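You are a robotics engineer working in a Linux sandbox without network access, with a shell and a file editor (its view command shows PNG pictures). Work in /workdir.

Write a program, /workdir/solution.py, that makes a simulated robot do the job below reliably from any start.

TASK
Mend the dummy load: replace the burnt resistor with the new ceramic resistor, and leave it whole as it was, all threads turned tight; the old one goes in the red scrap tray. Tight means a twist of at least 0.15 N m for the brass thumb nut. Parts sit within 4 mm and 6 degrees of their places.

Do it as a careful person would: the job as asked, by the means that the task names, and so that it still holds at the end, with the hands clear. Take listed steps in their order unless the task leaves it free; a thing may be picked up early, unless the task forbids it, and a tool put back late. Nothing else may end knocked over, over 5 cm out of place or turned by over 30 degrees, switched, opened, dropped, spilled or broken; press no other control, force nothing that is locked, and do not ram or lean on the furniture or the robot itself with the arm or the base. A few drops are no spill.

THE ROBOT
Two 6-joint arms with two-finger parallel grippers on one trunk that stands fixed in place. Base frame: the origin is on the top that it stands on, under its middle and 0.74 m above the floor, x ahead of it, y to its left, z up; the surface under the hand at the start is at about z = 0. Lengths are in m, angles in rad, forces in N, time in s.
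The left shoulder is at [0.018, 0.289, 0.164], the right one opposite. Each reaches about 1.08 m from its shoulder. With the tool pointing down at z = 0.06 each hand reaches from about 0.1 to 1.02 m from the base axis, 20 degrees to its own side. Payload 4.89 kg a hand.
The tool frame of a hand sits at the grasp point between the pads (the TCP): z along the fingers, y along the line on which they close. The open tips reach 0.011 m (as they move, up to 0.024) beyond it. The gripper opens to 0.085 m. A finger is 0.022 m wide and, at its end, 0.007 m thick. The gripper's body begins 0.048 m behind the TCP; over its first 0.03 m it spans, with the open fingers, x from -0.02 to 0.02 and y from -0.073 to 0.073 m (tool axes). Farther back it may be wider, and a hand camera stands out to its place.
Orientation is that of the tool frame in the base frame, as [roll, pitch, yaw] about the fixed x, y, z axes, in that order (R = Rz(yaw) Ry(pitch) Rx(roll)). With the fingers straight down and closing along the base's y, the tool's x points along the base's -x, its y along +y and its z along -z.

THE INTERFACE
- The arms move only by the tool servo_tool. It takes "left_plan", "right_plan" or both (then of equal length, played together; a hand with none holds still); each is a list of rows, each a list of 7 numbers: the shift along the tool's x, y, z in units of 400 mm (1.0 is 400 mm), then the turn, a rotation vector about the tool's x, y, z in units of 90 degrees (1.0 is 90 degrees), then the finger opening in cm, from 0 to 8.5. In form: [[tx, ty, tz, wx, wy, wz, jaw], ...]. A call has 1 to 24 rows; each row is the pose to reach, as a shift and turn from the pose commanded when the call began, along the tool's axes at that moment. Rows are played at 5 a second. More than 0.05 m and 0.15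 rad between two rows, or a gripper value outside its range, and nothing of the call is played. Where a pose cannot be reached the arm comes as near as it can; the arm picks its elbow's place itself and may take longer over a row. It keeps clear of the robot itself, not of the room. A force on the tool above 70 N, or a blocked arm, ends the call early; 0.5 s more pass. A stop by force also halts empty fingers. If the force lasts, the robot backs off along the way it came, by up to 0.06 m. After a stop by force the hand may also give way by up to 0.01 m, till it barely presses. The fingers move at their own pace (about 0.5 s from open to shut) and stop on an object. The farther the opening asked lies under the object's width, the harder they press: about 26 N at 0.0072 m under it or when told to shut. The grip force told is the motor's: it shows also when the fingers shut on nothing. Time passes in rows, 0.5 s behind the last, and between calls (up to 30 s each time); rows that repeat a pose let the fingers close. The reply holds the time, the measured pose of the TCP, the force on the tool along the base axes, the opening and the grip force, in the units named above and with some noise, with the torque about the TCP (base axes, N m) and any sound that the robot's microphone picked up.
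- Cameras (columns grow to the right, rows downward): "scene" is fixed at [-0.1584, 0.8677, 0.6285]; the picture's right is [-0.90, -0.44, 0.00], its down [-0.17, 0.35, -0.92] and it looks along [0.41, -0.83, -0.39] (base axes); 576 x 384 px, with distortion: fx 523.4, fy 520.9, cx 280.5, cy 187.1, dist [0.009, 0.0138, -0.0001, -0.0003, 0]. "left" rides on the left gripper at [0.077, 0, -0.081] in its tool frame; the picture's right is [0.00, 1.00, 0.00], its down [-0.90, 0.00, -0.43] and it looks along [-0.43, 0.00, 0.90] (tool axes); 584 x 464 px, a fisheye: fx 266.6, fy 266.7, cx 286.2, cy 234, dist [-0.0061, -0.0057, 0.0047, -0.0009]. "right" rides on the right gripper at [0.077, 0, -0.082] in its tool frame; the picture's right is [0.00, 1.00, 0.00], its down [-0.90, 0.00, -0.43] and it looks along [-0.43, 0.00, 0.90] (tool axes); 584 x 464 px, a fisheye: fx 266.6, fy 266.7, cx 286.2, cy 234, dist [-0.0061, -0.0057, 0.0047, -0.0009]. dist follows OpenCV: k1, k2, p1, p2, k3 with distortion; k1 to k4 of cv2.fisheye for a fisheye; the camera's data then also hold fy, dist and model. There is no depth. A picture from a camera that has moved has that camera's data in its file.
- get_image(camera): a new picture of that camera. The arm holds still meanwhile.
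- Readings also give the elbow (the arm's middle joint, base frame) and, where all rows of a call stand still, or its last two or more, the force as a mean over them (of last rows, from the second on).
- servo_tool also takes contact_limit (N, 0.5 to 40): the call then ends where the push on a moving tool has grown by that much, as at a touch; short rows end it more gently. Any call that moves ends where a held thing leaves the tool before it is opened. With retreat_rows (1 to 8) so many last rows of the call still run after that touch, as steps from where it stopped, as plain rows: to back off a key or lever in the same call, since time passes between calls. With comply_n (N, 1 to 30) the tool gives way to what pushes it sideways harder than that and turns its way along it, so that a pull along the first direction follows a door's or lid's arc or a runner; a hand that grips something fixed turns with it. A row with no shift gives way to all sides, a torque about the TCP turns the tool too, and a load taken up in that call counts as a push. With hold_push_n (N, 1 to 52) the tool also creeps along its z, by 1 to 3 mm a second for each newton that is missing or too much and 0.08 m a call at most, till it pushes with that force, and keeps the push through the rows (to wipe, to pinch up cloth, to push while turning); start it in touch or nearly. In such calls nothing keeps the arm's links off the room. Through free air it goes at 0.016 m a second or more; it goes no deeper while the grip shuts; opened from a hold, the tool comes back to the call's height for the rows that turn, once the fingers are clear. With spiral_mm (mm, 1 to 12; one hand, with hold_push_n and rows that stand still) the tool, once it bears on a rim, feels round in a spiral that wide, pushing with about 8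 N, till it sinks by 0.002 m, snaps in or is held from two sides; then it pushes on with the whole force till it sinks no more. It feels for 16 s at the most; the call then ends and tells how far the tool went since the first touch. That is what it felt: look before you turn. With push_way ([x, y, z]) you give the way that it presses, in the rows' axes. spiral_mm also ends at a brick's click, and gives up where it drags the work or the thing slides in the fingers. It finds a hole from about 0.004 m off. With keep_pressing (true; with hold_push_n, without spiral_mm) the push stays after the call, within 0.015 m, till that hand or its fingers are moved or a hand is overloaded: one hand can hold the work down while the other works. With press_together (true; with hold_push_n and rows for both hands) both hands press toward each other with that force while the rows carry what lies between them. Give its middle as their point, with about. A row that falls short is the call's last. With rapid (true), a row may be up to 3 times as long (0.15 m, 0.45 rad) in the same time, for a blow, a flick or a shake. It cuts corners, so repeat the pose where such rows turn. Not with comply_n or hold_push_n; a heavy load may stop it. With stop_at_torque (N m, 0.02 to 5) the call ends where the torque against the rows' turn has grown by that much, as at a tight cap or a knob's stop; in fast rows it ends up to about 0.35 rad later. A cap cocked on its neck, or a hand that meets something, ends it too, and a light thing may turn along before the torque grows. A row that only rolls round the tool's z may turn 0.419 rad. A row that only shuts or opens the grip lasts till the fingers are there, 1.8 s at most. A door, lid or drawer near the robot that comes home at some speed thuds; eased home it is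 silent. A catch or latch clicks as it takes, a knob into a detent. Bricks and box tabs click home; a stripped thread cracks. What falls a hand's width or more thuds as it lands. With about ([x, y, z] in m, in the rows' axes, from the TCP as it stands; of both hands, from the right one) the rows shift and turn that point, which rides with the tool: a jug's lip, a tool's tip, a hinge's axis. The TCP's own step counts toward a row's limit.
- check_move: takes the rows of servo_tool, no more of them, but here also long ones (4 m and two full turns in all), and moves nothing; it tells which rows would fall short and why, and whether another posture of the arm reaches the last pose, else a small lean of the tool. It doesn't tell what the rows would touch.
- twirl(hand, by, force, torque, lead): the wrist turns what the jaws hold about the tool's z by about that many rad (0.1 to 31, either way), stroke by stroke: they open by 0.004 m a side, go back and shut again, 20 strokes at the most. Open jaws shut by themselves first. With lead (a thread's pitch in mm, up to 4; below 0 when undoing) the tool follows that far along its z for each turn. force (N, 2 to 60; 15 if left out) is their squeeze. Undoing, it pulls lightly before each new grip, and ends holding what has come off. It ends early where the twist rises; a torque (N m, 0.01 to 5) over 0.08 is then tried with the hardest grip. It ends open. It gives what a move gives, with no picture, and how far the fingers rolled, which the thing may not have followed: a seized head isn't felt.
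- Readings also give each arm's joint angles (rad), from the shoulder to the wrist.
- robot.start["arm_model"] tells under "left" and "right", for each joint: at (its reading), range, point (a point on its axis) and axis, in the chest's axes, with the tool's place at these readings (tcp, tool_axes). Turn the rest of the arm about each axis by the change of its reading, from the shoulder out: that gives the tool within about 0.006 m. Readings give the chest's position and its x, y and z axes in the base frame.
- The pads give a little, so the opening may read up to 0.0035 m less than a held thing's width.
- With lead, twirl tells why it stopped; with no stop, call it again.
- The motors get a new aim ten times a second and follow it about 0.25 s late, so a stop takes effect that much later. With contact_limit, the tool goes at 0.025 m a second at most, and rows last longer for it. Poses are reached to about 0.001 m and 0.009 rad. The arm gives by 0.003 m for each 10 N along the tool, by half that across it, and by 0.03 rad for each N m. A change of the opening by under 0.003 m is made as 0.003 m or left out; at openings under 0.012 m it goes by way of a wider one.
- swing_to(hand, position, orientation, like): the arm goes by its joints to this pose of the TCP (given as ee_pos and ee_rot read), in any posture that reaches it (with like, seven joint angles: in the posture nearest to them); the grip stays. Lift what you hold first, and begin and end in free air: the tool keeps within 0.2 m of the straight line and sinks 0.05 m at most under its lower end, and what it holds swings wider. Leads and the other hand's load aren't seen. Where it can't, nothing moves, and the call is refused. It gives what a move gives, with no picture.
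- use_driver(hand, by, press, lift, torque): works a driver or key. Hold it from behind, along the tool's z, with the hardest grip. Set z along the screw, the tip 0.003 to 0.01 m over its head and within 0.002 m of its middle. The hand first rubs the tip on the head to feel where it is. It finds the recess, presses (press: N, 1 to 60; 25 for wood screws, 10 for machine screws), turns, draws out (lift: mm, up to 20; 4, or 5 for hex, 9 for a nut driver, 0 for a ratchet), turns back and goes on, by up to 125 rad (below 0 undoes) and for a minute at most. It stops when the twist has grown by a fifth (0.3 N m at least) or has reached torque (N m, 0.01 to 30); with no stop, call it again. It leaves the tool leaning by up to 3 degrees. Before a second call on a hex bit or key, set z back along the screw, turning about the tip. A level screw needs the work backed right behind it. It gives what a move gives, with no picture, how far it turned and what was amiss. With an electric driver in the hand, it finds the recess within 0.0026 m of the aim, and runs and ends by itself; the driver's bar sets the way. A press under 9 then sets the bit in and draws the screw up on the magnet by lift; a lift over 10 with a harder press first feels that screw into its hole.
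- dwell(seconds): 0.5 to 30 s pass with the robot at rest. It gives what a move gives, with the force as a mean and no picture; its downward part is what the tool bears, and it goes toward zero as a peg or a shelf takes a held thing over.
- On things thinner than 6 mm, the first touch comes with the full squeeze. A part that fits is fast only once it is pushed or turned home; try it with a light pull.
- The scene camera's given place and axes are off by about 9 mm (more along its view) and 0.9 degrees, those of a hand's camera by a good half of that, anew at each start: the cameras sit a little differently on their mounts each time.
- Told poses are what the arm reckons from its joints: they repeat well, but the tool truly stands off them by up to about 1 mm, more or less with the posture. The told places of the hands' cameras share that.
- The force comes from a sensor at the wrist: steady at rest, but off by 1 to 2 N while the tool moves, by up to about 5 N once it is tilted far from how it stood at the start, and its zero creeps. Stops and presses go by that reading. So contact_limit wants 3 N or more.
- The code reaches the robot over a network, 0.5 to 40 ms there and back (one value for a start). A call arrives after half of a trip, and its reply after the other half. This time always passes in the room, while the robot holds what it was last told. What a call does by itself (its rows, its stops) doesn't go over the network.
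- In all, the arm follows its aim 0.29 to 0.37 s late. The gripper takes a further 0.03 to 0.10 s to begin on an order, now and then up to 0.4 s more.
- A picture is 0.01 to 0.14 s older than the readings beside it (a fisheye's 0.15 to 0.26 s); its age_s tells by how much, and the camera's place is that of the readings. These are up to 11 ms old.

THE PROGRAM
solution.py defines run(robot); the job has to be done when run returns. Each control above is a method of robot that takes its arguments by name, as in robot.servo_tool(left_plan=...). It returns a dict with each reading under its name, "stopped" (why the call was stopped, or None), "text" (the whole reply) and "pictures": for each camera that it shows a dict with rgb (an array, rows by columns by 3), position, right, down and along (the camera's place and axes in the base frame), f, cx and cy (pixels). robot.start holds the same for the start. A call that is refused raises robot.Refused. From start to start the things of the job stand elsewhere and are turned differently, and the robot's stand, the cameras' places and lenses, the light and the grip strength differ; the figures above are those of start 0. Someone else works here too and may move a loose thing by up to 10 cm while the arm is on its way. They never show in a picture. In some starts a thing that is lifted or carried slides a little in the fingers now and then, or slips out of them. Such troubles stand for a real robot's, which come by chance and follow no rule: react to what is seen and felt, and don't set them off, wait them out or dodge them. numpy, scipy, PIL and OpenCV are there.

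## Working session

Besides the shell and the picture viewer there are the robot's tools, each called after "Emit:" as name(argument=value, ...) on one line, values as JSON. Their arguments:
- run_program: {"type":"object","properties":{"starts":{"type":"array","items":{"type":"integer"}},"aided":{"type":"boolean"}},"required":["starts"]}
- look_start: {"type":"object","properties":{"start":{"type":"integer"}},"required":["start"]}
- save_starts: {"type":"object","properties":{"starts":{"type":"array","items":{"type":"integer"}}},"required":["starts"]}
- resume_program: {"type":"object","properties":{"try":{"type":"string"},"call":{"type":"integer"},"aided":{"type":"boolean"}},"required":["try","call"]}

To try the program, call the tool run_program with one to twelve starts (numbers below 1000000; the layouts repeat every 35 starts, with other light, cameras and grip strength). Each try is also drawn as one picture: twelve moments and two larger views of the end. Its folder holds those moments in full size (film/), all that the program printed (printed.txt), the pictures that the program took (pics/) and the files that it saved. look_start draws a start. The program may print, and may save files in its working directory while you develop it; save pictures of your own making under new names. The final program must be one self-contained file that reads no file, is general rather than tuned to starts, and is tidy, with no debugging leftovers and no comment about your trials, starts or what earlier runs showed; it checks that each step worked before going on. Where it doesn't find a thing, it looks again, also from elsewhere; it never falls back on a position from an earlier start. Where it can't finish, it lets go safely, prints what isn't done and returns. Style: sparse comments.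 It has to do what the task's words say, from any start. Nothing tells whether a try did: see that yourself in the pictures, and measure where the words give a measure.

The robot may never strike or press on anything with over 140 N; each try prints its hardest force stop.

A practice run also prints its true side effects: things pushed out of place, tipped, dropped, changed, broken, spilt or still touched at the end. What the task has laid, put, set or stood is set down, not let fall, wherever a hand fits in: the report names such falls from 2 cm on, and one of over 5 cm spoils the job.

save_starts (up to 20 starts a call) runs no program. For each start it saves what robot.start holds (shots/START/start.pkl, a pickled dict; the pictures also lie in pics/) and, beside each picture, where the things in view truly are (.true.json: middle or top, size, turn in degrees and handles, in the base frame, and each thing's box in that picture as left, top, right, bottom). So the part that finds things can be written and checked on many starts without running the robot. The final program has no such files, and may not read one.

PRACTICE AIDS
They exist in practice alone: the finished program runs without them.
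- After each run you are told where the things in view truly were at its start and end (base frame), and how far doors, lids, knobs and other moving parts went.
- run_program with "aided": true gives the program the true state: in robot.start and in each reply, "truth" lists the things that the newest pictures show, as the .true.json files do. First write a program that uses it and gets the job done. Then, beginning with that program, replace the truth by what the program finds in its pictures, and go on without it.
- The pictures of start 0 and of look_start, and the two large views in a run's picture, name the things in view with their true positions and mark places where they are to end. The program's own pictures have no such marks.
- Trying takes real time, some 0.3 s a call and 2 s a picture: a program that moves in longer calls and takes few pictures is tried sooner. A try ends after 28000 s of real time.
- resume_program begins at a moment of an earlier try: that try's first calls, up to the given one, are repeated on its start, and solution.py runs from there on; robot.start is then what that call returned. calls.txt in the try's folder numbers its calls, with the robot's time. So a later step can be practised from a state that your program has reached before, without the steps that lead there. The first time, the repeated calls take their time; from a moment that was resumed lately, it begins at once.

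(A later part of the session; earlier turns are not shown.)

View /workdir/pics/m_scene.png

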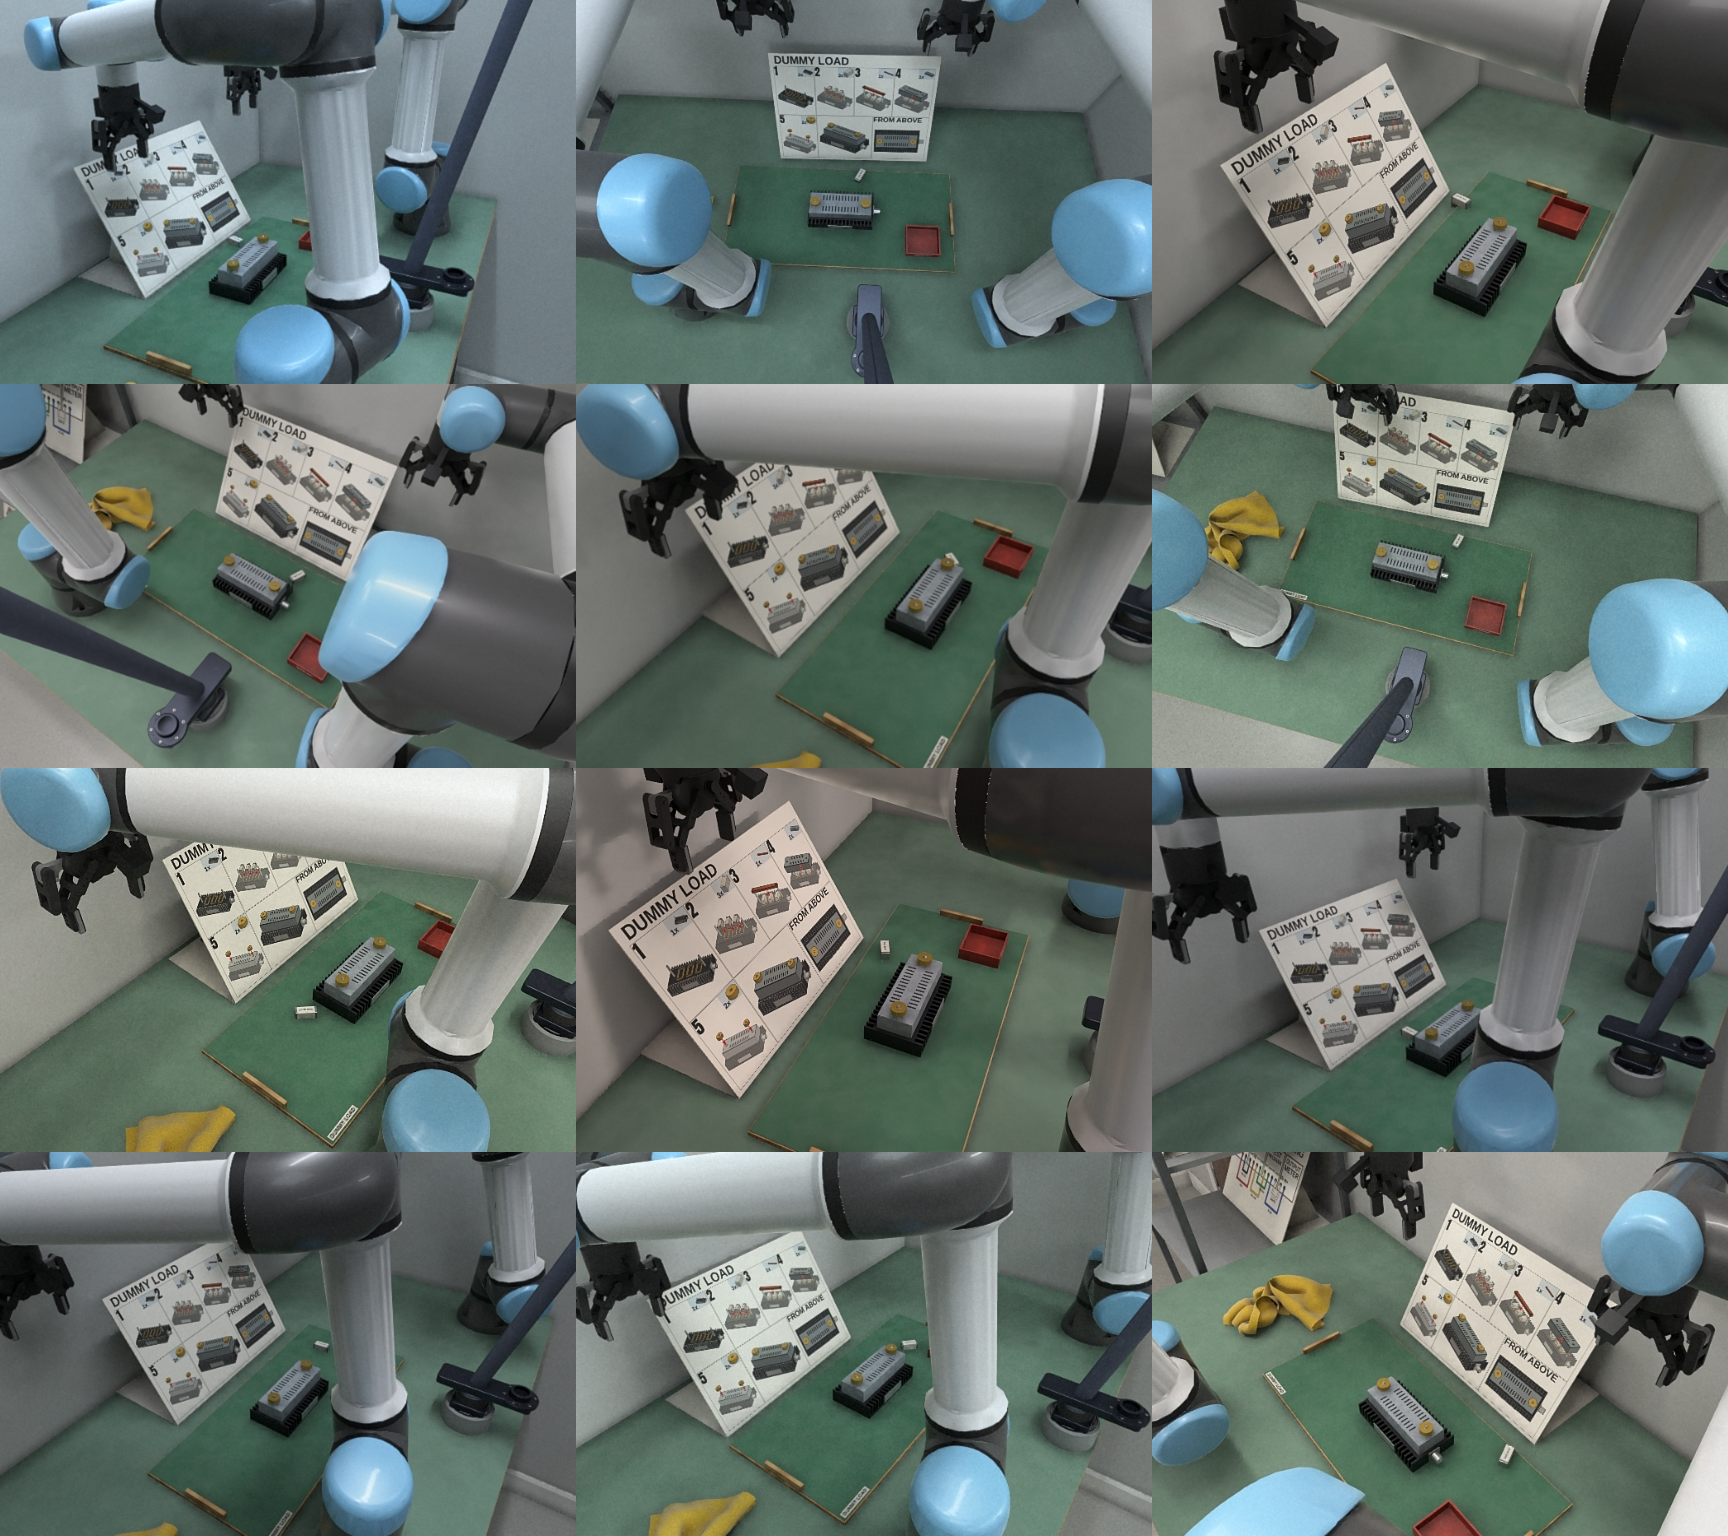

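View /workdir/pics/leaf.png

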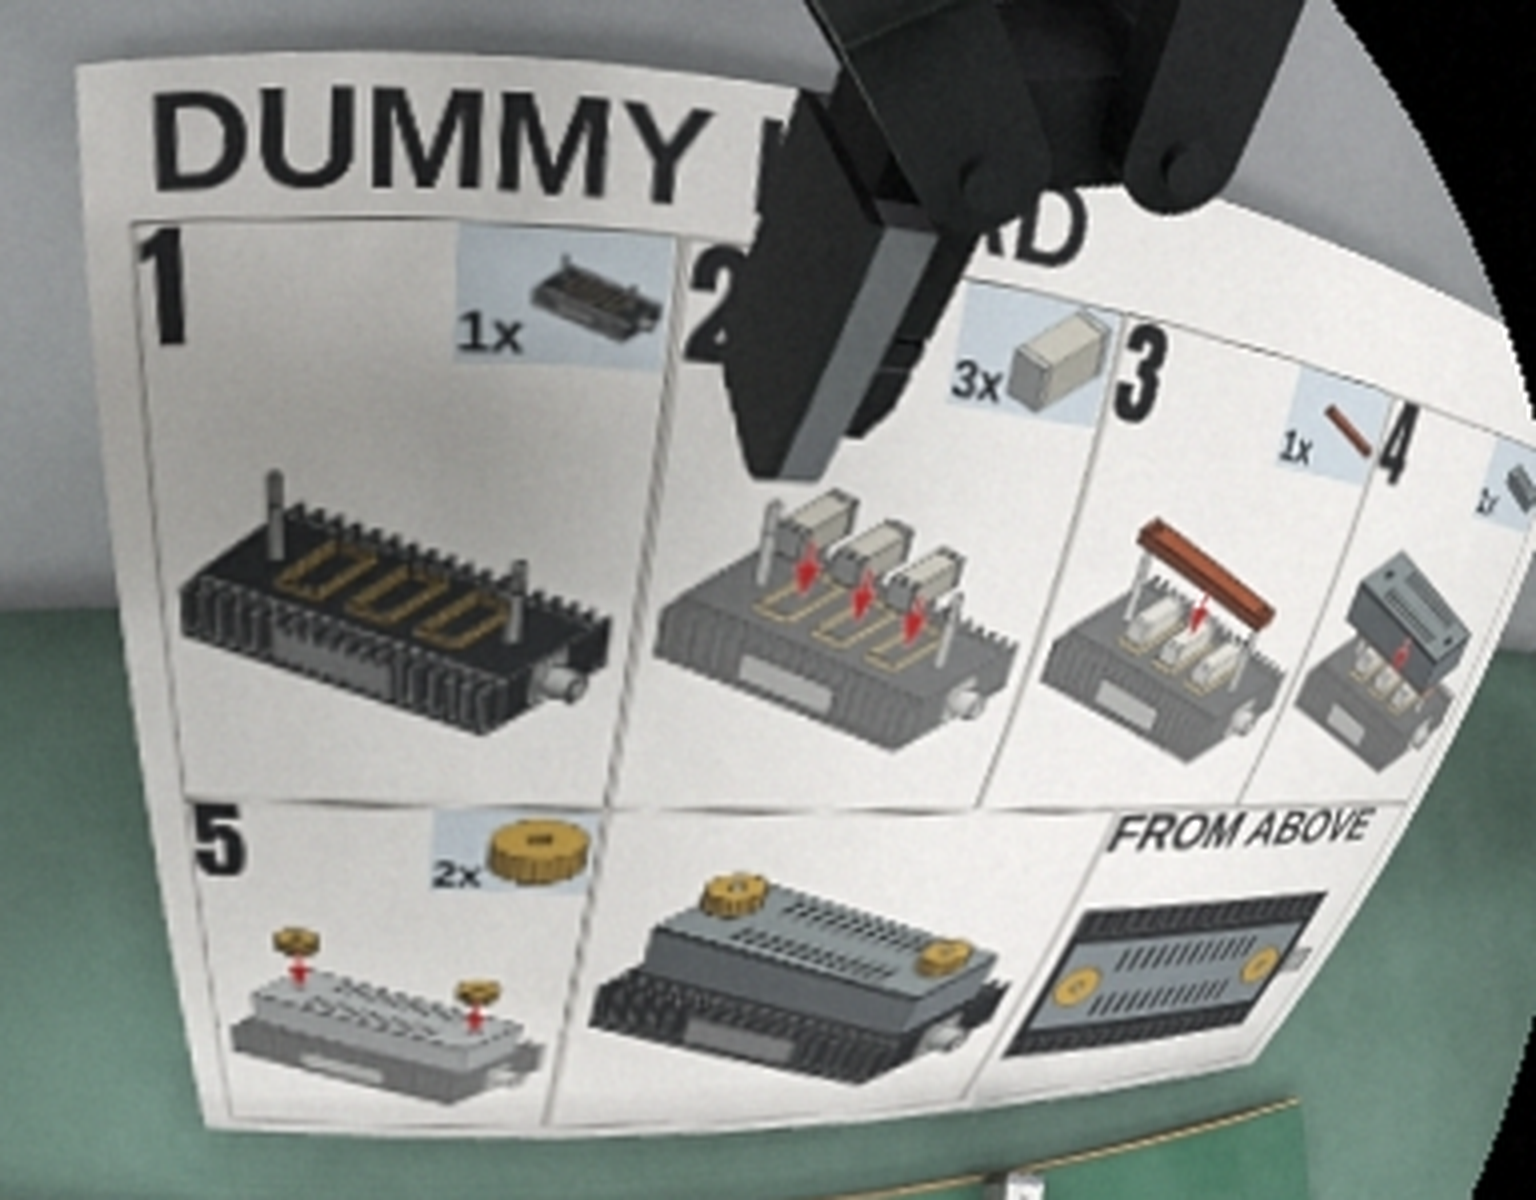

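Emit:
save_starts(starts=[20,21,22,23,24,25,26,27,28,29,30,31,32,33,34])

```text
shots/20: start.pkl, pics/000_scene.true.json, pics/000_right.true.json, pics/000_left.true.json
shots/21: start.pkl, pics/000_scene.true.json, pics/000_right.true.json, pics/000_left.true.json
shots/22: start.pkl, pics/000_scene.true.json, pics/000_right.true.json, pics/000_left.true.json
shots/23: start.pkl, pics/000_scene.true.json, pics/000_right.true.json, pics/000_left.true.json
shots/24: start.pkl, pics/000_scene.true.json, pics/000_right.true.json, pics/000_left.true.json
shots/25: start.pkl, pics/000_scene.true.json, pics/000_right.true.json, pics/000_left.true.json
shots/26: start.pkl, pics/000_scene.true.json, pics/000_right.true.json, pics/000_left.true.json
shots/27: start.pkl, pics/000_scene.true.json, pics/000_right.true.json, pics/000_left.true.json
shots/28: start.pkl, pics/000_scene.true.json, pics/000_right.true.json, pics/000_left.true.json
shots/29: start.pkl, pics/000_scene.true.json, pics/000_right.true.json, pics/000_left.true.json
shots/30: start.pkl, pics/000_scene.true.json, pics/000_right.true.json, pics/000_left.true.json
shots/31: start.pkl, pics/000_scene.true.json, pics/000_right.true.json, pics/000_left.true.json
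shots/32: start.pkl, pics/000_scene.true.json, pics/000_right.true.json, pics/000_left.true.json
shots/33: start.pkl, pics/000_scene.true.json, pics/000_right.true.json, pics/000_left.true.json
shots/34: start.pkl, pics/000_scene.true.json, pics/000_right.true.json, pics/000_left.true.json
```

```bash
cd /workdir; cat > summ.py <<'E'
import json,pickle,numpy as np
for s in range(35):
    seen={}
    for c in ['scene','left','right']:
        for o in json.load(open(f'shots/{s}/pics/000_{c}.true.json'))['things']:
            if 'centre' in o: seen[o['name']]=o
    d=pickle.load(open(f'shots/{s}/start.pkl','rb'))
    h=seen.get('grey vented hood'); 
    def rel(n):
        o=seen.get(n)
        if not o or not h: return None
        return (round(o['centre'][0]-h['centre'][0],3),round(o['centre'][1]-h['centre'][1],3),o.get('yaw'))
    print(s,h and (h['centre'][:2],h['yaw']),'res',rel('ceramic resistor'),'tray',rel('red scrap tray'),'leaf',rel('dummy load leaflet'),'L',np.round(d['left_ee_pos'],2),'R',np.round(d['right_ee_pos'],2),[k for k in seen if k not in('grey vented hood','ceramic resistor','red scrap tray','dummy load leaflet','brass thumb nut','finned heat sink','green job board','duster')])
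E
python3 summ.py
```

```text
0 ([0.33, 0.03], -90.0) res (0.108, -0.125, 76.0) tray (-0.075, -0.215, -90.0) leaf (0.253, -0.066, -92.0) L [0.55 0.12 0.28] R [ 0.55 -0.35  0.28] []
1 ([0.28, 0.08], -90.0) res (0.108, -0.047, 64.0) tray None leaf (0.26, -0.023, -89.0) L [0.56 0.26 0.37] R [ 0.54 -0.15  0.35] []
2 ([0.28, 0.08], -90.0) res (0.125, -0.159, 82.0) tray None leaf (0.262, 0.019, -89.0) L [0.49 0.27 0.37] R [ 0.58 -0.22  0.31] []
3 ([0.28, 0.08], -90.0) res (0.087, -0.073, 66.0) tray (-0.075, -0.215, -90.0) leaf (0.249, 0.03, -90.0) L [0.52 0.34 0.26] R [ 0.53 -0.19  0.29] []
4 ([0.33, 0.13], -90.0) res (0.019, -0.141, 50.0) tray (-0.075, -0.215, -90.0) leaf (0.265, 0.024, -91.0) L [0.56 0.43 0.32] R [ 0.56 -0.07  0.32] []
5 ([0.28, 0.08], -90.0) res (0.103, -0.105, 76.0) tray (-0.075, -0.215, -90.0) leaf (0.26, 0.041, -87.0) L [0.51 0.23 0.26] R [ 0.54 -0.14  0.3 ] []
6 ([0.33, 0.13], -90.0) res (0.035, 0.123, 133.0) tray (-0.075, -0.215, -90.0) leaf (0.252, -0.031, -91.0) L [0.51 0.5  0.35] R [ 0.56 -0.05  0.34] []
7 ([0.33, 0.03], -90.0) res (0.096, -0.13, -155.0) tray None leaf (0.259, 0.043, -92.0) L [0.58 0.16 0.34] R [ 0.54 -0.35  0.34] []
8 ([0.33, 0.13], -90.0) res (0.09, 0.018, -95.0) tray (-0.075, -0.215, -90.0) leaf (0.256, -0.015, -88.0) L [0.52 0.47 0.32] R [ 0.56 -0.08  0.31] []
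9 ([0.33, 0.18], -90.0) res (0.042, -0.215, 97.0) tray (-0.075, -0.215, -90.0) leaf (0.266, -0.033, -90.0) L [0.64 0.49 0.3 ] R [0.56 0.01 0.3 ] []
10 ([0.38, 0.13], -90.0) res (0.018, -0.178, -43.0) tray (-0.075, -0.215, -90.0) leaf (0.254, 0.079, -88.0) L [0.63 0.48 0.27] R [ 0.55 -0.08  0.36] []
11 ([0.38, 0.13], -90.0) res (0.103, -0.166, 115.0) tray (-0.075, -0.215, -90.0) leaf (0.263, 0.036, -90.0) L [0.48 0.28 0.35] R [ 0.54 -0.16  0.35] []
12 ([0.33, 0.08], -90.0) res (0.115, -0.098, 8.0) tray (-0.075, -0.215, -90.0) leaf (0.256, 0.029, -93.0) L [0.51 0.23 0.36] R [ 0.58 -0.21  0.3 ] []
13 ([0.28, 0.08], -90.0) res (0.104, -0.183, 131.0) tray (-0.075, -0.215, -90.0) leaf (0.253, 0.011, -92.0) L [0.51 0.24 0.31] R [ 0.54 -0.25  0.28] []
14 ([0.33, 0.08], -90.0) res (0.084, 0.054, 68.0) tray (-0.075, -0.215, -90.0) leaf (0.251, -0.081, -92.0) L [0.59 0.4  0.33] R [ 0.53 -0.19  0.37] []
15 ([0.33, 0.03], -90.0) res (0.091, -0.049, -133.0) tray (-0.075, -0.215, -90.0) leaf (0.256, -0.021, -93.0) L [0.53 0.19 0.36] R [ 0.51 -0.23  0.27] []
16 ([0.28, 0.08], -90.0) res (0.125, -0.095, 72.0) tray None leaf (0.255, 0.0, -90.0) L [0.5  0.25 0.31] R [ 0.53 -0.17  0.33] []
17 ([0.33, 0.03], -90.0) res (0.019, 0.113, 64.0) tray None leaf (0.266, -0.012, -89.0) L [0.64 0.26 0.29] R [ 0.62 -0.25  0.3 ] []
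18 ([0.28, 0.08], -90.0) res (0.106, 0.009, 46.0) tray (-0.075, -0.215, -90.0) leaf (0.259, 0.017, -89.0) L [0.49 0.27 0.36] R [ 0.55 -0.12  0.27] []
19 ([0.33, 0.08], -90.0) res (0.079, -0.201, 144.0) tray (-0.075, -0.215, -90.0) leaf (0.252, 0.001, -89.0) L [0.49 0.27 0.34] R [ 0.53 -0.2   0.35] []
20 ([0.33, 0.03], -90.0) res (0.099, -0.204, 153.0) tray None leaf (0.244, 0.031, -91.0) L [0.53 0.18 0.36] R [ 0.62 -0.3   0.31] []
21 ([0.33, -0.02], -90.0) res (0.079, 0.0, -161.0) tray (-0.075, -0.215, -90.0) leaf (0.263, -0.001, -89.0) L [0.55 0.09 0.26] R [ 0.5  -0.26  0.36] []
22 ([0.28, 0.08], -90.0) res (0.109, -0.042, -63.0) tray (-0.075, -0.215, -90.0) leaf (0.249, -0.02, -89.0) L [0.55 0.28 0.34] R [ 0.55 -0.13  0.29] []
23 ([0.33, 0.03], -90.0) res (0.087, -0.106, 144.0) tray (-0.075, -0.215, -90.0) leaf (0.259, -0.096, -88.0) L [0.53 0.19 0.36] R [ 0.51 -0.23  0.37] []
24 ([0.28, 0.08], -90.0) res (0.125, -0.109, -164.0) tray None leaf (0.263, -0.015, -91.0) L [0.52 0.22 0.35] R [ 0.54 -0.17  0.32] []
25 ([0.28, 0.08], -90.0) res (0.116, -0.155, 24.0) tray (-0.075, -0.215, -90.0) leaf (0.26, 0.134, -92.0) L [0.52 0.22 0.28] R [ 0.51 -0.23  0.31] []
26 ([0.28, 0.08], -90.0) res (0.109, -0.118, 177.0) tray (-0.075, -0.215, -90.0) leaf (0.253, 0.04, -89.0) L [0.54 0.26 0.3 ] R [ 0.52 -0.22  0.31] []
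27 ([0.33, 0.13], -90.0) res (0.081, -0.102, -96.0) tray (-0.075, -0.215, -90.0) leaf (0.254, -0.036, -90.0) L [0.56 0.33 0.27] R [ 0.56 -0.06  0.34] []
28 ([0.28, 0.08], -90.0) res (0.103, -0.201, -147.0) tray None leaf (0.249, 0.039, -89.0) L [0.52 0.21 0.26] R [ 0.52 -0.22  0.37] []
29 ([0.33, 0.03], -90.0) res (0.01, 0.123, 68.0) tray (-0.075, -0.215, -90.0) leaf (0.254, -0.003, -87.0) L [0.51 0.24 0.31] R [ 0.5  -0.25  0.33] []
30 ([0.38, -0.02], -90.0) res (0.079, -0.003, 4.0) tray (-0.075, -0.215, -90.0) leaf (0.249, 0.016, -91.0) L [0.59 0.15 0.26] R [ 0.47 -0.3   0.35] []
31 ([0.33, 0.18], -90.0) res (0.078, 0.076, 151.0) tray (-0.075, -0.215, -90.0) leaf (0.268, -0.077, -91.0) L [0.49 0.44 0.35] R [ 0.56 -0.02  0.33] []
32 ([0.38, 0.08], -90.0) res (0.114, -0.122, -143.0) tray (-0.075, -0.215, -90.0) leaf (0.254, -0.056, -89.0) L [0.52 0.22 0.27] R [ 0.53 -0.19  0.33] []
33 ([0.28, 0.08], -90.0) res (0.085, 0.072, 41.0) tray None leaf (0.261, -0.044, -88.0) L [0.51 0.4  0.34] R [ 0.53 -0.17  0.35] []
34 ([0.38, 0.18], -90.0) res (0.085, 0.058, 178.0) tray (-0.075, -0.215, -90.0) leaf (0.253, 0.034, -92.0) L [0.61 0.5  0.32] R [ 0.56 -0.04  0.35] []
```

```bash
mkdir -p /workdir/dev; cd /workdir; cat > dev/base.py <<'E'
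import numpy as np, cv2, pickle, json
from scipy.spatial.transform import Rotation as Rot

DOWN = np.diag([-1.0, 1.0, -1.0])
def Rz(a): return Rot.from_euler('z', a).as_matrix()
def down(yaw, tilt=0.0):
    return Rz(yaw) @ DOWN @ Rot.from_euler('y', tilt).as_matrix()

class Arm:
    def __init__(s, robot, hand):
        s.robot, s.hand = robot, hand
        s.take(robot.start); s.sync(); s.jaw = min(8.5, s.r[hand+'_opening']*100)
    def take(s, r):
        s.r = r
        s.p = np.array(r[s.hand+'_ee_pos']); s.R = Rot.from_euler('xyz', r[s.hand+'_ee_rot']).as_matrix()
    def sync(s): s.cp, s.cR = s.p.copy(), s.R.copy()
    def move(s, p=None, R=None, jaw=None, step=0.045, astep=0.14, hold=0, log=True, **kw):
        p = s.cp if p is None else np.array(p, float); R = s.cR if R is None else R
        jaw = s.jaw if jaw is None else jaw
        while True:
            d = s.cR.T @ (p - s.cp); w = Rot.from_matrix(s.cR.T @ R).as_rotvec()
            n = max(1, int(np.ceil(max(np.linalg.norm(d)/step, np.linalg.norm(w)/astep)-1e-9)))
            m = min(n, 24-hold)
            rows = [[*(d*k/n/0.4), *(w*k/n/(np.pi/2)), jaw] for k in range(1, m+1)]
            if m == n: rows += [rows[-1]]*hold
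            r = s.robot.servo_tool(**{s.hand+'_plan': [[float(v) for v in x] for x in rows]}, **kw)
            s.cp = s.cp + s.cR @ d*m/n; s.cR = s.cR @ Rot.from_rotvec(w*m/n).as_matrix()
            s.take(r); s.jaw = jaw
            if log: s.show('move')
            if r['stopped']: s.sync(); return r
            if m == n: return r
    def show(s, tag):
        r, h = s.r, s.hand
        print(tag, 't', r['time_s'], 'p', s.p, 'err', np.round((s.p-s.cp)*1000,1), 'rot', r[h+'_ee_rot'], 'F', r[h+'_ft_force'], 'M', r[h+'_moment'], 'op', r[h+'_opening'], r[h+'_gripper_force'], 'stop', r['stopped'], list(r.get('pictures',{})))
    def shot(s, name=None):
        r = s.robot.get_image(camera=s.hand)
        pic = r['pictures'][s.hand]
        if name:
            pickle.dump(dict(pic=pic, p=s.p, R=s.R, truth=r.get('truth')), open(name+'.pkl','wb'))
        return r
def find(truth, name):
    T = truth['things'] if isinstance(truth, dict) else truth
    return [o for o in T if o['name']==name and 'centre' in o]
E
cat > dev/e1.py <<'E'
def run(robot):
    print(robot.start['truth'])
    L = Arm(robot,'left')
    h = np.array(find(robot.start['truth'],'grey vented hood')[0]['centre'])
    L.move([L.p[0],L.p[1],0.36])
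    r=L.move([h[0]+0.04,h[1],0.30],down(0))
    print(r['text']); print(r.keys())
    r=L.shot('a0'); print(r['text']); print(r.keys())
    L.move([h[0]+0.03,h[1],0.16],down(0)); L.shot('a1')
    L.move([h[0],h[1]+0.064,0.12],down(0)); L.shot('a2')
    L.move([h[0],h[1]+0.064,0.079],down(0),jaw=4.0,step=0.02); L.shot('a3')
    r=robot.twirl(hand='left',by=-6.28,lead=-1.5); L.take(r); L.show('twirl'); print(r['text']); L.sync()
    r=L.shot('a4'); print(r['truth'])
E
cat dev/base.py dev/e1.py > solution.py
```

```text
(no output)
```

Emit:
run_program(starts=[0], aided=true)

```text
start 0: the program ran to its end; ended at 8 s after 11 calls; force stops 0; side effects: load hood is still touched; load nut is still touched; picture: runs/004_start0/film.png
truly, at the start (base frame, m): ceramic resistor middle [0.438, -0.095, 0.019], turned 76.0 degrees; grey vented hood middle [0.33, 0.03, 0.057], turned -90.0 degrees; brass thumb nut middle [0.33, 0.094, 0.079], turned -90.0 degrees; brass thumb nut middle [0.33, -0.034, 0.079], turned -90.0 degrees; red scrap tray top [0.255, -0.185, 0.014], turned -90.0 degrees; dummy load leaflet middle [0.583, -0.036, 0.133], turned -92.0 degrees; finned heat sink middle [0.329, 0.021, 0.049], turned -90.0 degrees; green job board middle [0.32, 0.03, 0.012], turned -90.0 degrees; red scrap tray middle [0.255, -0.185, 0.022], turned -90.0 degrees
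truly, at the end (base frame, m): ceramic resistor middle [0.438, -0.095, 0.018], turned 76.0 degrees; grey vented hood middle [0.33, 0.029, 0.056], turned -90.0 degrees; brass thumb nut middle [0.33, 0.093, 0.078], turned -90.0 degrees; brass thumb nut middle [0.33, -0.035, 0.078], turned -90.0 degrees; red scrap tray top [0.255, -0.185, 0.014], turned -90.0 degrees; finned heat sink middle [0.329, 0.02, 0.049], turned -90.0 degrees; green job board middle [0.32, 0.03, 0.012], turned -90.0 degrees; dummy load leaflet middle [0.583, -0.036, 0.133], turned -92.0 degrees; red scrap tray middle [0.255, -0.185, 0.022], turned -90.0 degrees; duster middle [0.302, 0.501, 0.018], its own corners [[0.232, 0.476, 0.001], [0.18, 0.528, 0.007], [0.45, 0.507, 0.001], [0.328, 0.386, 0.001]], 28% lying open
142] F [-2.4, 7.5, 4.9] M [0.2, 0.03, 0.02] op 0.0248 26.1 stop the grip shut on nothing []
time_s: 8.0
left_ee_pos: [0.3298, 0.0939, 0.0947]
left_ee_rot: [-3.131, 0.002, -3.142]
left_ft_force: [-2.4, 7.5, 4.9]
left_mean force: [1.86, 10.73, 18.58]
left_moment: [0.2, 0.03, 0.02]
left_opening: 0.0248
left_gripper_force: 26.1
left_joint angles: [0.553, 0.0, 0.0, 2.272, 2.278, 1.562, 0.553]
left_elbow: [0.0559, 0.414, 0.589]
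right_ee_pos: [0.551, -0.352, 0.2844]
right_ee_rot: [-3.141, 0.0, 3.142]
right_ft_force: [0.2, 0.0, 0.1]
right_mean force: [0.06, -0.02, 0.07]
right_moment: [0.01, 0.03, 0.0]
right_opening: 0.0852
right_gripper_force: 0.1
right_joint angles: [-0.136, -0.023, 0.0, 1.754, 1.73, 1.571, -0.138]
right_elbow: [0.0509, -0.412, 0.589]
chest position: [0.0001, 0.0001, 0.164]
chest axes: [[1.0, 0.0, 0.0001], [0.0, 1.0, 0.0], [-0.0001, 0.0, 1.0]]
fingers rolled: 0.0
strokes: 0
stopped: the grip shut on nothing
[{'name': 'ceramic resistor', 'centre': [0.438, -0.095, 0.018], 'size': [0.016, 0.04, 0.017], 'yaw': 76.0, 'tilt': 0, 'foot_top_z': [0.01, 0.027]}, {'name': 'grey vented hood', 'centre': [0.33, 0.029, 0.056], 'size': [0.158, 0.056, 0.03], 'yaw': -90.0, 'tilt': 0, 'foot_top_z': [0.041, 0.071]}, {'name': 'brass thumb nut', 'centre': [0.33, 0.093, 0.078], 'size': [0.025, 0.024, 0.014], 'yaw': -90.0, 'tilt': 0, 'foot_top_z': [0.071, 0.085]}, {'name': 'brass thumb nut', 'centre': [0.33, -0.035, 0.078], 'size': [0.025, 0.024, 0.014], 'yaw': -90.0, 'tilt': 0, 'foot_top_z': [0.071, 0.085]}, {'name': 'red scrap tray', 'top': [0.255, -0.185, 0.014], 'size': [0.076, 0.066], 'yaw': -90.0}, {'name': 'finned heat sink', 'centre': [0.329, 0.02, 0.049], 'size': [0.188, 0.097, 0.078], 'yaw': -90.0, 'tilt': 0, 'foot_top_z': [0.01, 0.088]}, {'name': 'green job board', 'centre': [0.32, 0.03, 0.012], 'size': [0.6, 0.28, 0.024], 'yaw': -90.0, 'tilt': 0, 'foot_top_z': [0.0, 0.024]}, {'name': 'dummy load leaflet', 'centre': [0.583, -0.036, 0.133], 'size': [0.42, 0.193, 0.265], 'yaw': -92.0, 'tilt': 0, 'foot_top_z': [0.0, 0.265]}, {'name': 'red scrap tray', 'centre': [0.255, -0.185, 0.022], 'size': [0.086, 0.076, 0.024], 'yaw': -90.0, 'tilt': 0, 'foot_top_z': [0.01, 0.034]}, {'name': 'duster', 'centre':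 [0.302, 0.501, 0.018], 'corners': [[0.18, 0.528, 0.007], [0.363, 0.384, 0.002], [0.45, 0.507, 0.001], [0.276, 0.575, 0.001]], 'top_z': 0.064, 'own_corners': [[0.232, 0.476, 0.001], [0.18, 0.528, 0.007], [0.45, 0.507, 0.001], [0.328, 0.386, 0.001]], 'lies_open': 0.28}]
```

```bash
cd /workdir/runs/004_start0; ls -R . | head -50; cat calls.txt; cut -c1-260 printed.txt | grep -v '^right\|^chest' | head -70
```

```text
.:
a0.pkl
a1.pkl
a2.pkl
a3.pkl
a4.pkl
calls.txt
film
film.png
pics
printed.txt
solution.py

./film:
00_0s.png
01_0s.png
02_0s.png
03_5s.png
04_5s.png
05_5s.png
06_5s.png
07_5s.png
08_5s.png
09_8s.png
10_8s.png
11_8s.png

./pics:
000_left.json
000_left.png
000_right.json
000_right.png
000_scene.json
000_scene.png
003_left.json
003_left.png
005_left.json
005_left.png
008_left.json
008_left.png
010_left.json
010_left.png
012_left.json
012_left.png
1 1.1 s servo_tool
2 2.8 s servo_tool
3 2.8 s get_image
4 4.3 s servo_tool
5 4.3 s get_image
6 5.4 s servo_tool
7 5.4 s get_image
8 6.7 s servo_tool
9 6.7 s get_image
10 8.0 s twirl
11 8.0 s get_image
[{'name': 'ceramic resistor', 'centre': [0.438, -0.095, 0.019], 'size': [0.016, 0.04, 0.017], 'yaw': 76.0, 'tilt': 0, 'foot_top_z': [0.01, 0.027]}, {'name': 'grey vented hood', 'centre': [0.33, 0.03, 0.057], 'size': [0.158, 0.056, 0.03], 'yaw': -90.0, 'tilt': 
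move t 1.1 p [0.5475 0.1212 0.36  ] err [-0.2 -0.4  0. ] rot [-3.142, 0.0, 3.142] F [0.0, 0.4, -0.4] M [-0.04, 0.01, -0.04] op 0.0852 0.1 stop None []
move t 2.8 p [0.3695 0.0292 0.3001] err [-0.5 -0.8  0.1] rot [3.14, 0.002, -3.141] F [-0.2, 0.4, -0.1] M [-0.03, -0.01, 0.0] op 0.0852 0.1 stop None []
time_s: 2.8
left_ee_pos: [0.3695, 0.0292, 0.3001]
left_ee_rot: [3.14, 0.002, -3.141]
left_ft_force: [-0.2, 0.4, -0.1]
left_moment: [-0.03, -0.01, 0.0]
left_opening: 0.0852
left_gripper_force: 0.1
left_joint angles: [0.63, -0.021, 0.0, 1.71, 1.689, 1.574, 0.632]
left_elbow: [0.0491, 0.42, 0.5891]
left joints allow a turn about the tool's z of: [3.665, -2.443]
dict_keys(['stopped', 'text', 'time_s', 'left_ee_pos', 'left_ee_rot', 'left_ft_force', 'left_moment', 'left_opening', 'left_gripper_force', 'left_joint angles', 'left_elbow', 'right_ee_pos', 'right_ee_rot', 'right_ft_force', 'right_moment', 'right_opening', 'r
taken
dict_keys(['stopped', 'text', 'taken', 'truth', 'pictures'])
move t 4.3 p [0.3599 0.0291 0.1598] err [-0.1 -0.9 -0.2] rot [3.14, -0.002, -3.142] F [0.2, 0.4, 0.2] M [-0.03, 0.04, 0.0] op 0.0852 0.1 stop None []
move t 5.4 p [0.3296 0.0938 0.1202] err [-0.4 -0.2  0.2] rot [-3.138, 0.0, 3.142] F [-0.2, -0.1, 0.7] M [0.04, -0.04, 0.0] op 0.0852 0.1 stop None []
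move t 6.7 p [0.3298 0.0896 0.0884] err [-0.2 -4.4  9.4] rot [-3.115, 0.002, 3.139] F [-7.1, -10.7, 24.6] M [-0.69, 0.09, -0.08] op 0.0451 10.2 stop None []
twirl t 8.0 p [0.3298 0.0939 0.0947] err [-0.2 -0.1 15.7] rot [-3.131, 0.002, -3.142] F [-2.4, 7.5, 4.9] M [0.2, 0.03, 0.02] op 0.0248 26.1 stop the grip shut on nothing []
time_s: 8.0
left_ee_pos: [0.3298, 0.0939, 0.0947]
left_ee_rot: [-3.131, 0.002, -3.142]
left_ft_force: [-2.4, 7.5, 4.9]
left_mean force: [1.86, 10.73, 18.58]
left_moment: [0.2, 0.03, 0.02]
left_opening: 0.0248
left_gripper_force: 26.1
left_joint angles: [0.553, 0.0, 0.0, 2.272, 2.278, 1.562, 0.553]
left_elbow: [0.0559, 0.414, 0.589]
fingers rolled: 0.0
strokes: 0
stopped: the grip shut on nothing
[{'name': 'ceramic resistor', 'centre': [0.438, -0.095, 0.018], 'size': [0.016, 0.04, 0.017], 'yaw': 76.0, 'tilt': 0, 'foot_top_z': [0.01, 0.027]}, {'name': 'grey vented hood', 'centre': [0.33, 0.029, 0.056], 'size': [0.158, 0.056, 0.03], 'yaw': -90.0, 'tilt':
```

```bash
cd /workdir; cat > dev/mont.py <<'E'
import sys
from PIL import Image, ImageDraw
out,cols,scale=sys.argv[1],int(sys.argv[2]),float(sys.argv[3]); fs=sys.argv[4:]
ims=[Image.open(f).convert('RGB') for f in fs]
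w=int(max(i.width for i in ims)*scale);h=int(max(i.height for i in ims)*scale)
W=Image.new('RGB',(w*cols,h*((len(ims)+cols-1)//cols)))
for k,(i,f) in enumerate(zip(ims,fs)):
    j=i.resize((int(i.width*scale),int(i.height*scale)),Image.LANCZOS); ImageDraw.Draw(j).text((2,2),f[-28:],fill=(255,255,0))
    W.paste(j,((k%cols)*w,(k//cols)*h))
W.save(out)
E
cd runs/004_start0/pics; python3 ../../../dev/mont.py /workdir/pics/m.png 2 1.4 003_left.png 005_left.png 008_left.png 010_left.png
```

```text
(no output)
```

View /workdir/pics/m.png

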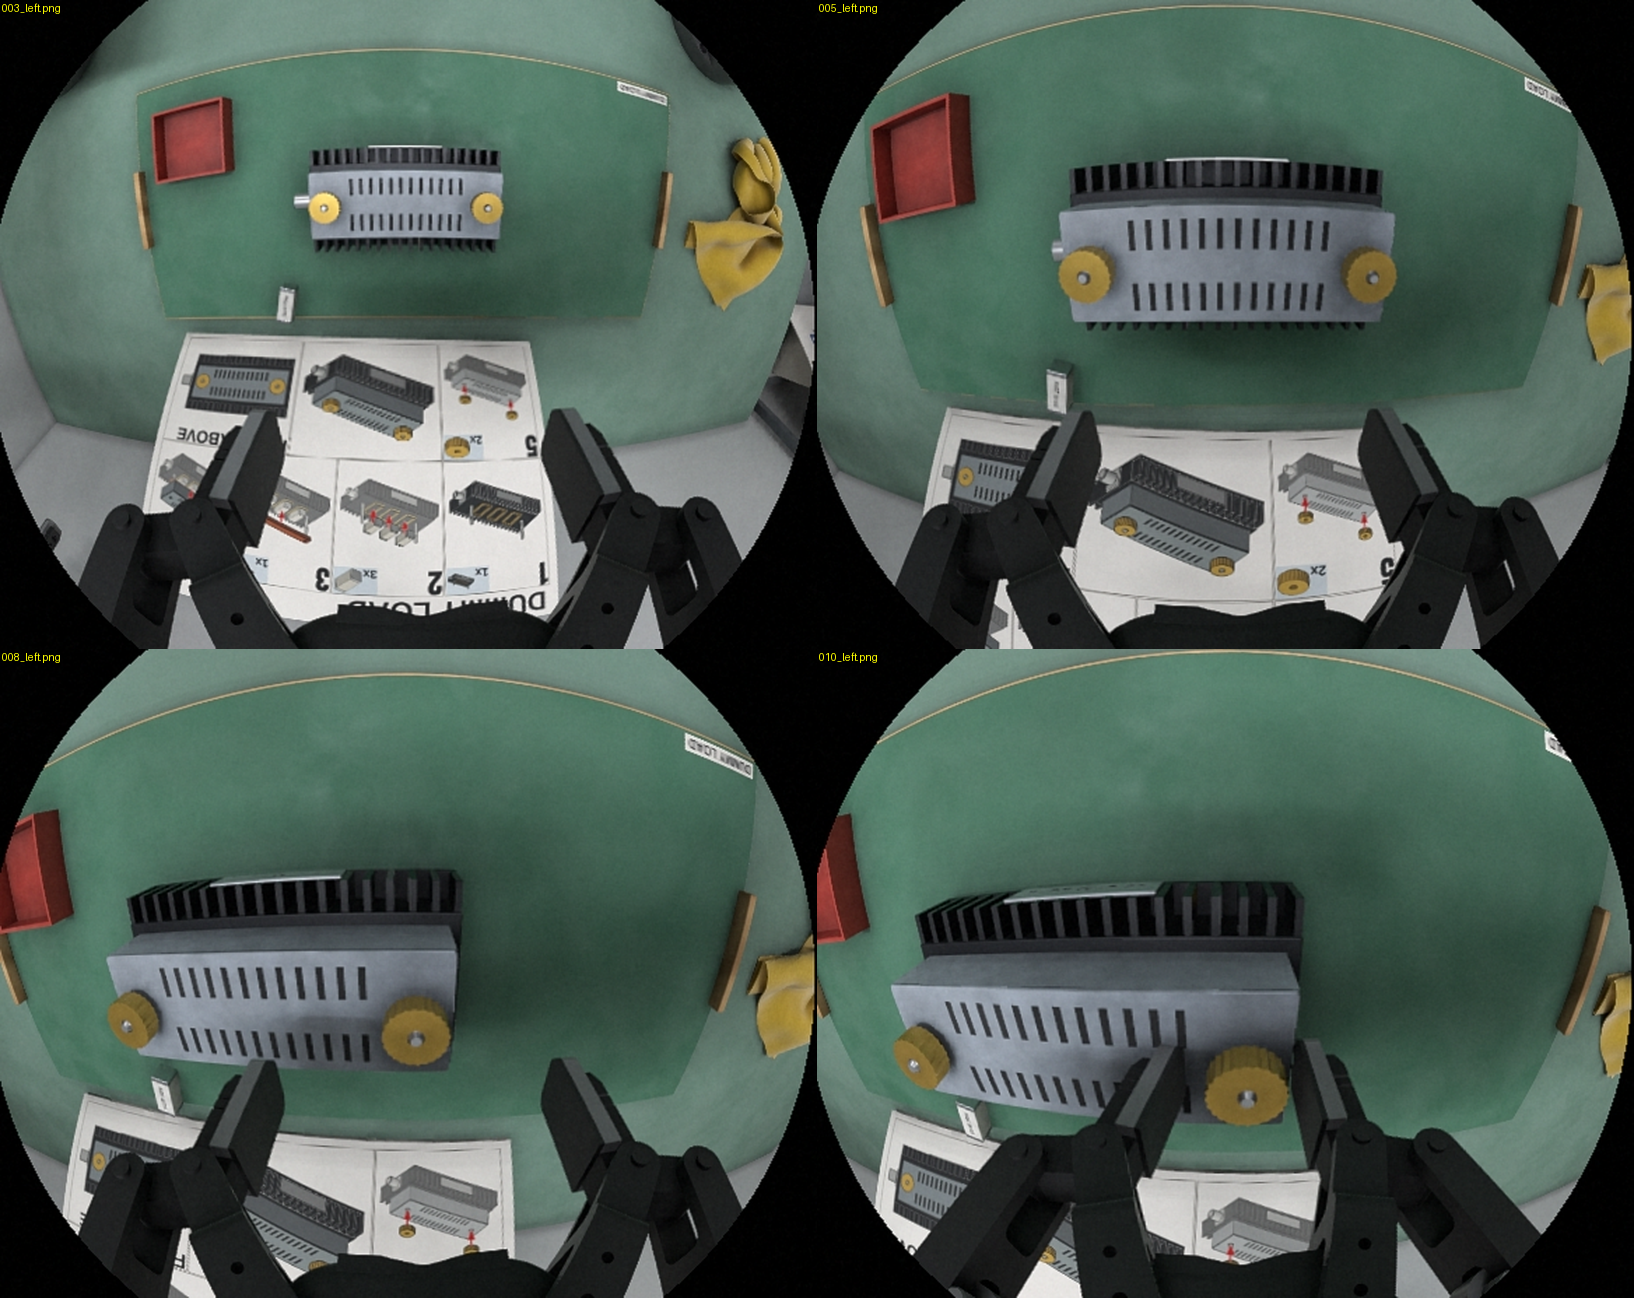

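```bash
cd /workdir; cat >> dev/base.py <<'E'
def brief(r):
    keep=[l for l in r['text'].split('\n') if not l.startswith(('right','chest','left_joint','left_elbow','time_s','left_ee','left_ft','left_moment','left_open','left_grip'))]
    return ' | '.join(keep)
def tr(robot, L, names=('nut',)):
    T = robot.get_image(camera=L.hand)['truth']
    for o in T:
        if any(n in o['name'] for n in names): print('   T', {k:v for k,v in o.items() if k!='box'})
E
cat > dev/e1.py <<'E'
def run(robot):
    L = Arm(robot,'left')
    h = np.array(find(robot.start['truth'],'grey vented hood')[0]['centre'])
    L.move([L.p[0],L.p[1],0.36])
    L.move([h[0]+0.04,h[1],0.30],down(0))
    L.move([h[0],h[1]+0.064,0.12],down(0),jaw=3.6)
    L.move([h[0],h[1]+0.064,0.098],down(0),step=0.01); L.shot('a3')
    for i in range(12):
        r=robot.twirl(hand='left',by=-6.28,lead=-1.5); L.take(r); L.show('twirl'); print(brief(r)); L.sync()
        tr(robot,L)
        if r['stopped']: break
E
cat dev/base.py dev/e1.py > solution.py
```

```text
(no output)
```

Emit:
run_program(starts=[0], aided=true)

```text
start 0: the program ran to its end; ended at 242 s after 19 calls; force stops 0; side effects: load nut is still touched; picture: runs/005_start0/film.png
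truly, at the start (base frame, m): ceramic resistor middle [0.438, -0.095, 0.019], turned 76.0 degrees; grey vented hood middle [0.33, 0.03, 0.057], turned -90.0 degrees; brass thumb nut middle [0.33, 0.094, 0.079], turned -90.0 degrees; brass thumb nut middle [0.33, -0.034, 0.079], turned -90.0 degrees; red scrap tray top [0.255, -0.185, 0.014], turned -90.0 degrees; dummy load leaflet middle [0.583, -0.036, 0.133], turned -92.0 degrees; finned heat sink middle [0.329, 0.021, 0.049], turned -90.0 degrees; green job board middle [0.32, 0.03, 0.012], turned -90.0 degrees; red scrap tray middle [0.255, -0.185, 0.022], turned -90.0 degrees
truly, at the end (base frame, m): ceramic resistor middle [0.438, -0.095, 0.019], turned 76.0 degrees; grey vented hood middle [0.328, 0.031, 0.057], turned -89.0 degrees; brass thumb nut middle [0.327, 0.095, 0.09], turned 25.0 degrees; brass thumb nut middle [0.33, -0.033, 0.079], turned -89.0 degrees; red scrap tray top [0.255, -0.185, 0.014], turned -90.0 degrees; finned heat sink middle [0.328, 0.022, 0.049], turned -89.0 degrees; green job board middle [0.32, 0.03, 0.012], turned -90.0 degrees; dummy load leaflet middle [0.583, -0.036, 0.133], turned -92.0 degrees; red scrap tray middle [0.255, -0.185, 0.022], turned -90.0 degrees; duster middle [0.302, 0.501, 0.018], its own corners [[0.232, 0.476, 0.001], [0.18, 0.528, 0.007], [0.45, 0.507, 0.001], [0.328, 0.386, 0.001]], 28% lying open
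   T {'name': 'brass thumb nut', 'centre': [0.329, 0.095, 0.082], 'size': [0.025, 0.024, 0.014], 'yaw': -92.0, 'tilt': 0, 'foot_top_z': [0.075, 0.089]}
   T {'name': 'brass thumb nut', 'centre': [0.33, -0.033, 0.079], 'size': [0.025, 0.024, 0.014], 'yaw': -90.0, 'tilt': 0, 'foot_top_z': [0.072, 0.086]}
twirl t 158.1 p [0.3283 0.0948 0.1032] err [-0.4  0.2  1.5] rot [3.126, 0.0, 3.119] F [-0.2, 1.0, 0.0] M [-0.13, -0.07, -0.05] op 0.0379 0.0 stop None []
left_mean force: [-0.39, 1.0, -0.02] | fingers rolled: -6.283 | strokes: 4
   T {'name': 'brass thumb nut', 'centre': [0.328, 0.095, 0.083], 'size': [0.025, 0.024, 0.014], 'yaw': -93.0, 'tilt': 0, 'foot_top_z': [0.076, 0.09]}
   T {'name': 'brass thumb nut', 'centre': [0.33, -0.033, 0.079], 'size': [0.025, 0.024, 0.014], 'yaw': -89.0, 'tilt': 0, 'foot_top_z': [0.072, 0.086]}
twirl t 195.8 p [0.3279 0.0948 0.1039] err [-0.4  0.   0.7] rot [3.124, 0.002, 3.109] F [-0.8, 1.1, -0.3] M [-0.14, -0.13, -0.03] op 0.0379 0.0 stop None []
left_mean force: [-0.81, 1.14, -0.4] | fingers rolled: -6.283 | strokes: 4
   T {'name': 'brass thumb nut', 'centre': [0.328, 0.095, 0.084], 'size': [0.025, 0.024, 0.014], 'yaw': -94.0, 'tilt': 0, 'foot_top_z': [0.077, 0.091]}
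   T {'name': 'brass thumb nut', 'centre': [0.33, -0.033, 0.079], 'size': [0.025, 0.024, 0.014], 'yaw': -89.0, 'tilt': 0, 'foot_top_z': [0.072, 0.086]}
twirl t 233.8 p [0.3275 0.0948 0.1052] err [-0.4  0.   1.3] rot [3.114, 0.007, 3.106] F [-0.8, 0.9, -0.4] M [-0.12, -0.14, -0.02] op 0.0379 0.1 stop None []
left_mean force: [-0.73, 0.98, -0.44] | fingers rolled: -6.283 | strokes: 4
   T {'name': 'brass thumb nut', 'centre': [0.327, 0.095, 0.085], 'size': [0.025, 0.024, 0.014], 'yaw': -95.0, 'tilt': 0, 'foot_top_z': [0.078, 0.092]}
   T {'name': 'brass thumb nut', 'centre': [0.33, -0.033, 0.079], 'size': [0.025, 0.024, 0.014], 'yaw': -89.0, 'tilt': 0, 'foot_top_z': [0.072, 0.086]}
twirl t 242.5 p [0.3263 0.0951 0.1106] err [-1.2  0.3  5.4] rot [-3.124, 0.023, -1.084] F [0.0, 0.8, -0.8] M [-0.12, 0.0, -0.04] op 0.0248 25.5 stop it has come off its thread and is still held []
fingers rolled: -2.094 | strokes: 2 | stopped: it has come off its thread and is still held
   T {'name': 'brass thumb nut', 'centre': [0.327, 0.095, 0.09], 'size': [0.025, 0.024, 0.014], 'yaw': 25.0, 'tilt': 3, 'foot_top_z': [0.082, 0.098]}
   T {'name': 'brass thumb nut', 'centre': [0.33, -0.033, 0.079], 'size': [0.025, 0.024, 0.014], 'yaw': -89.0, 'tilt': 0, 'foot_top_z': [0.072, 0.086]}
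```

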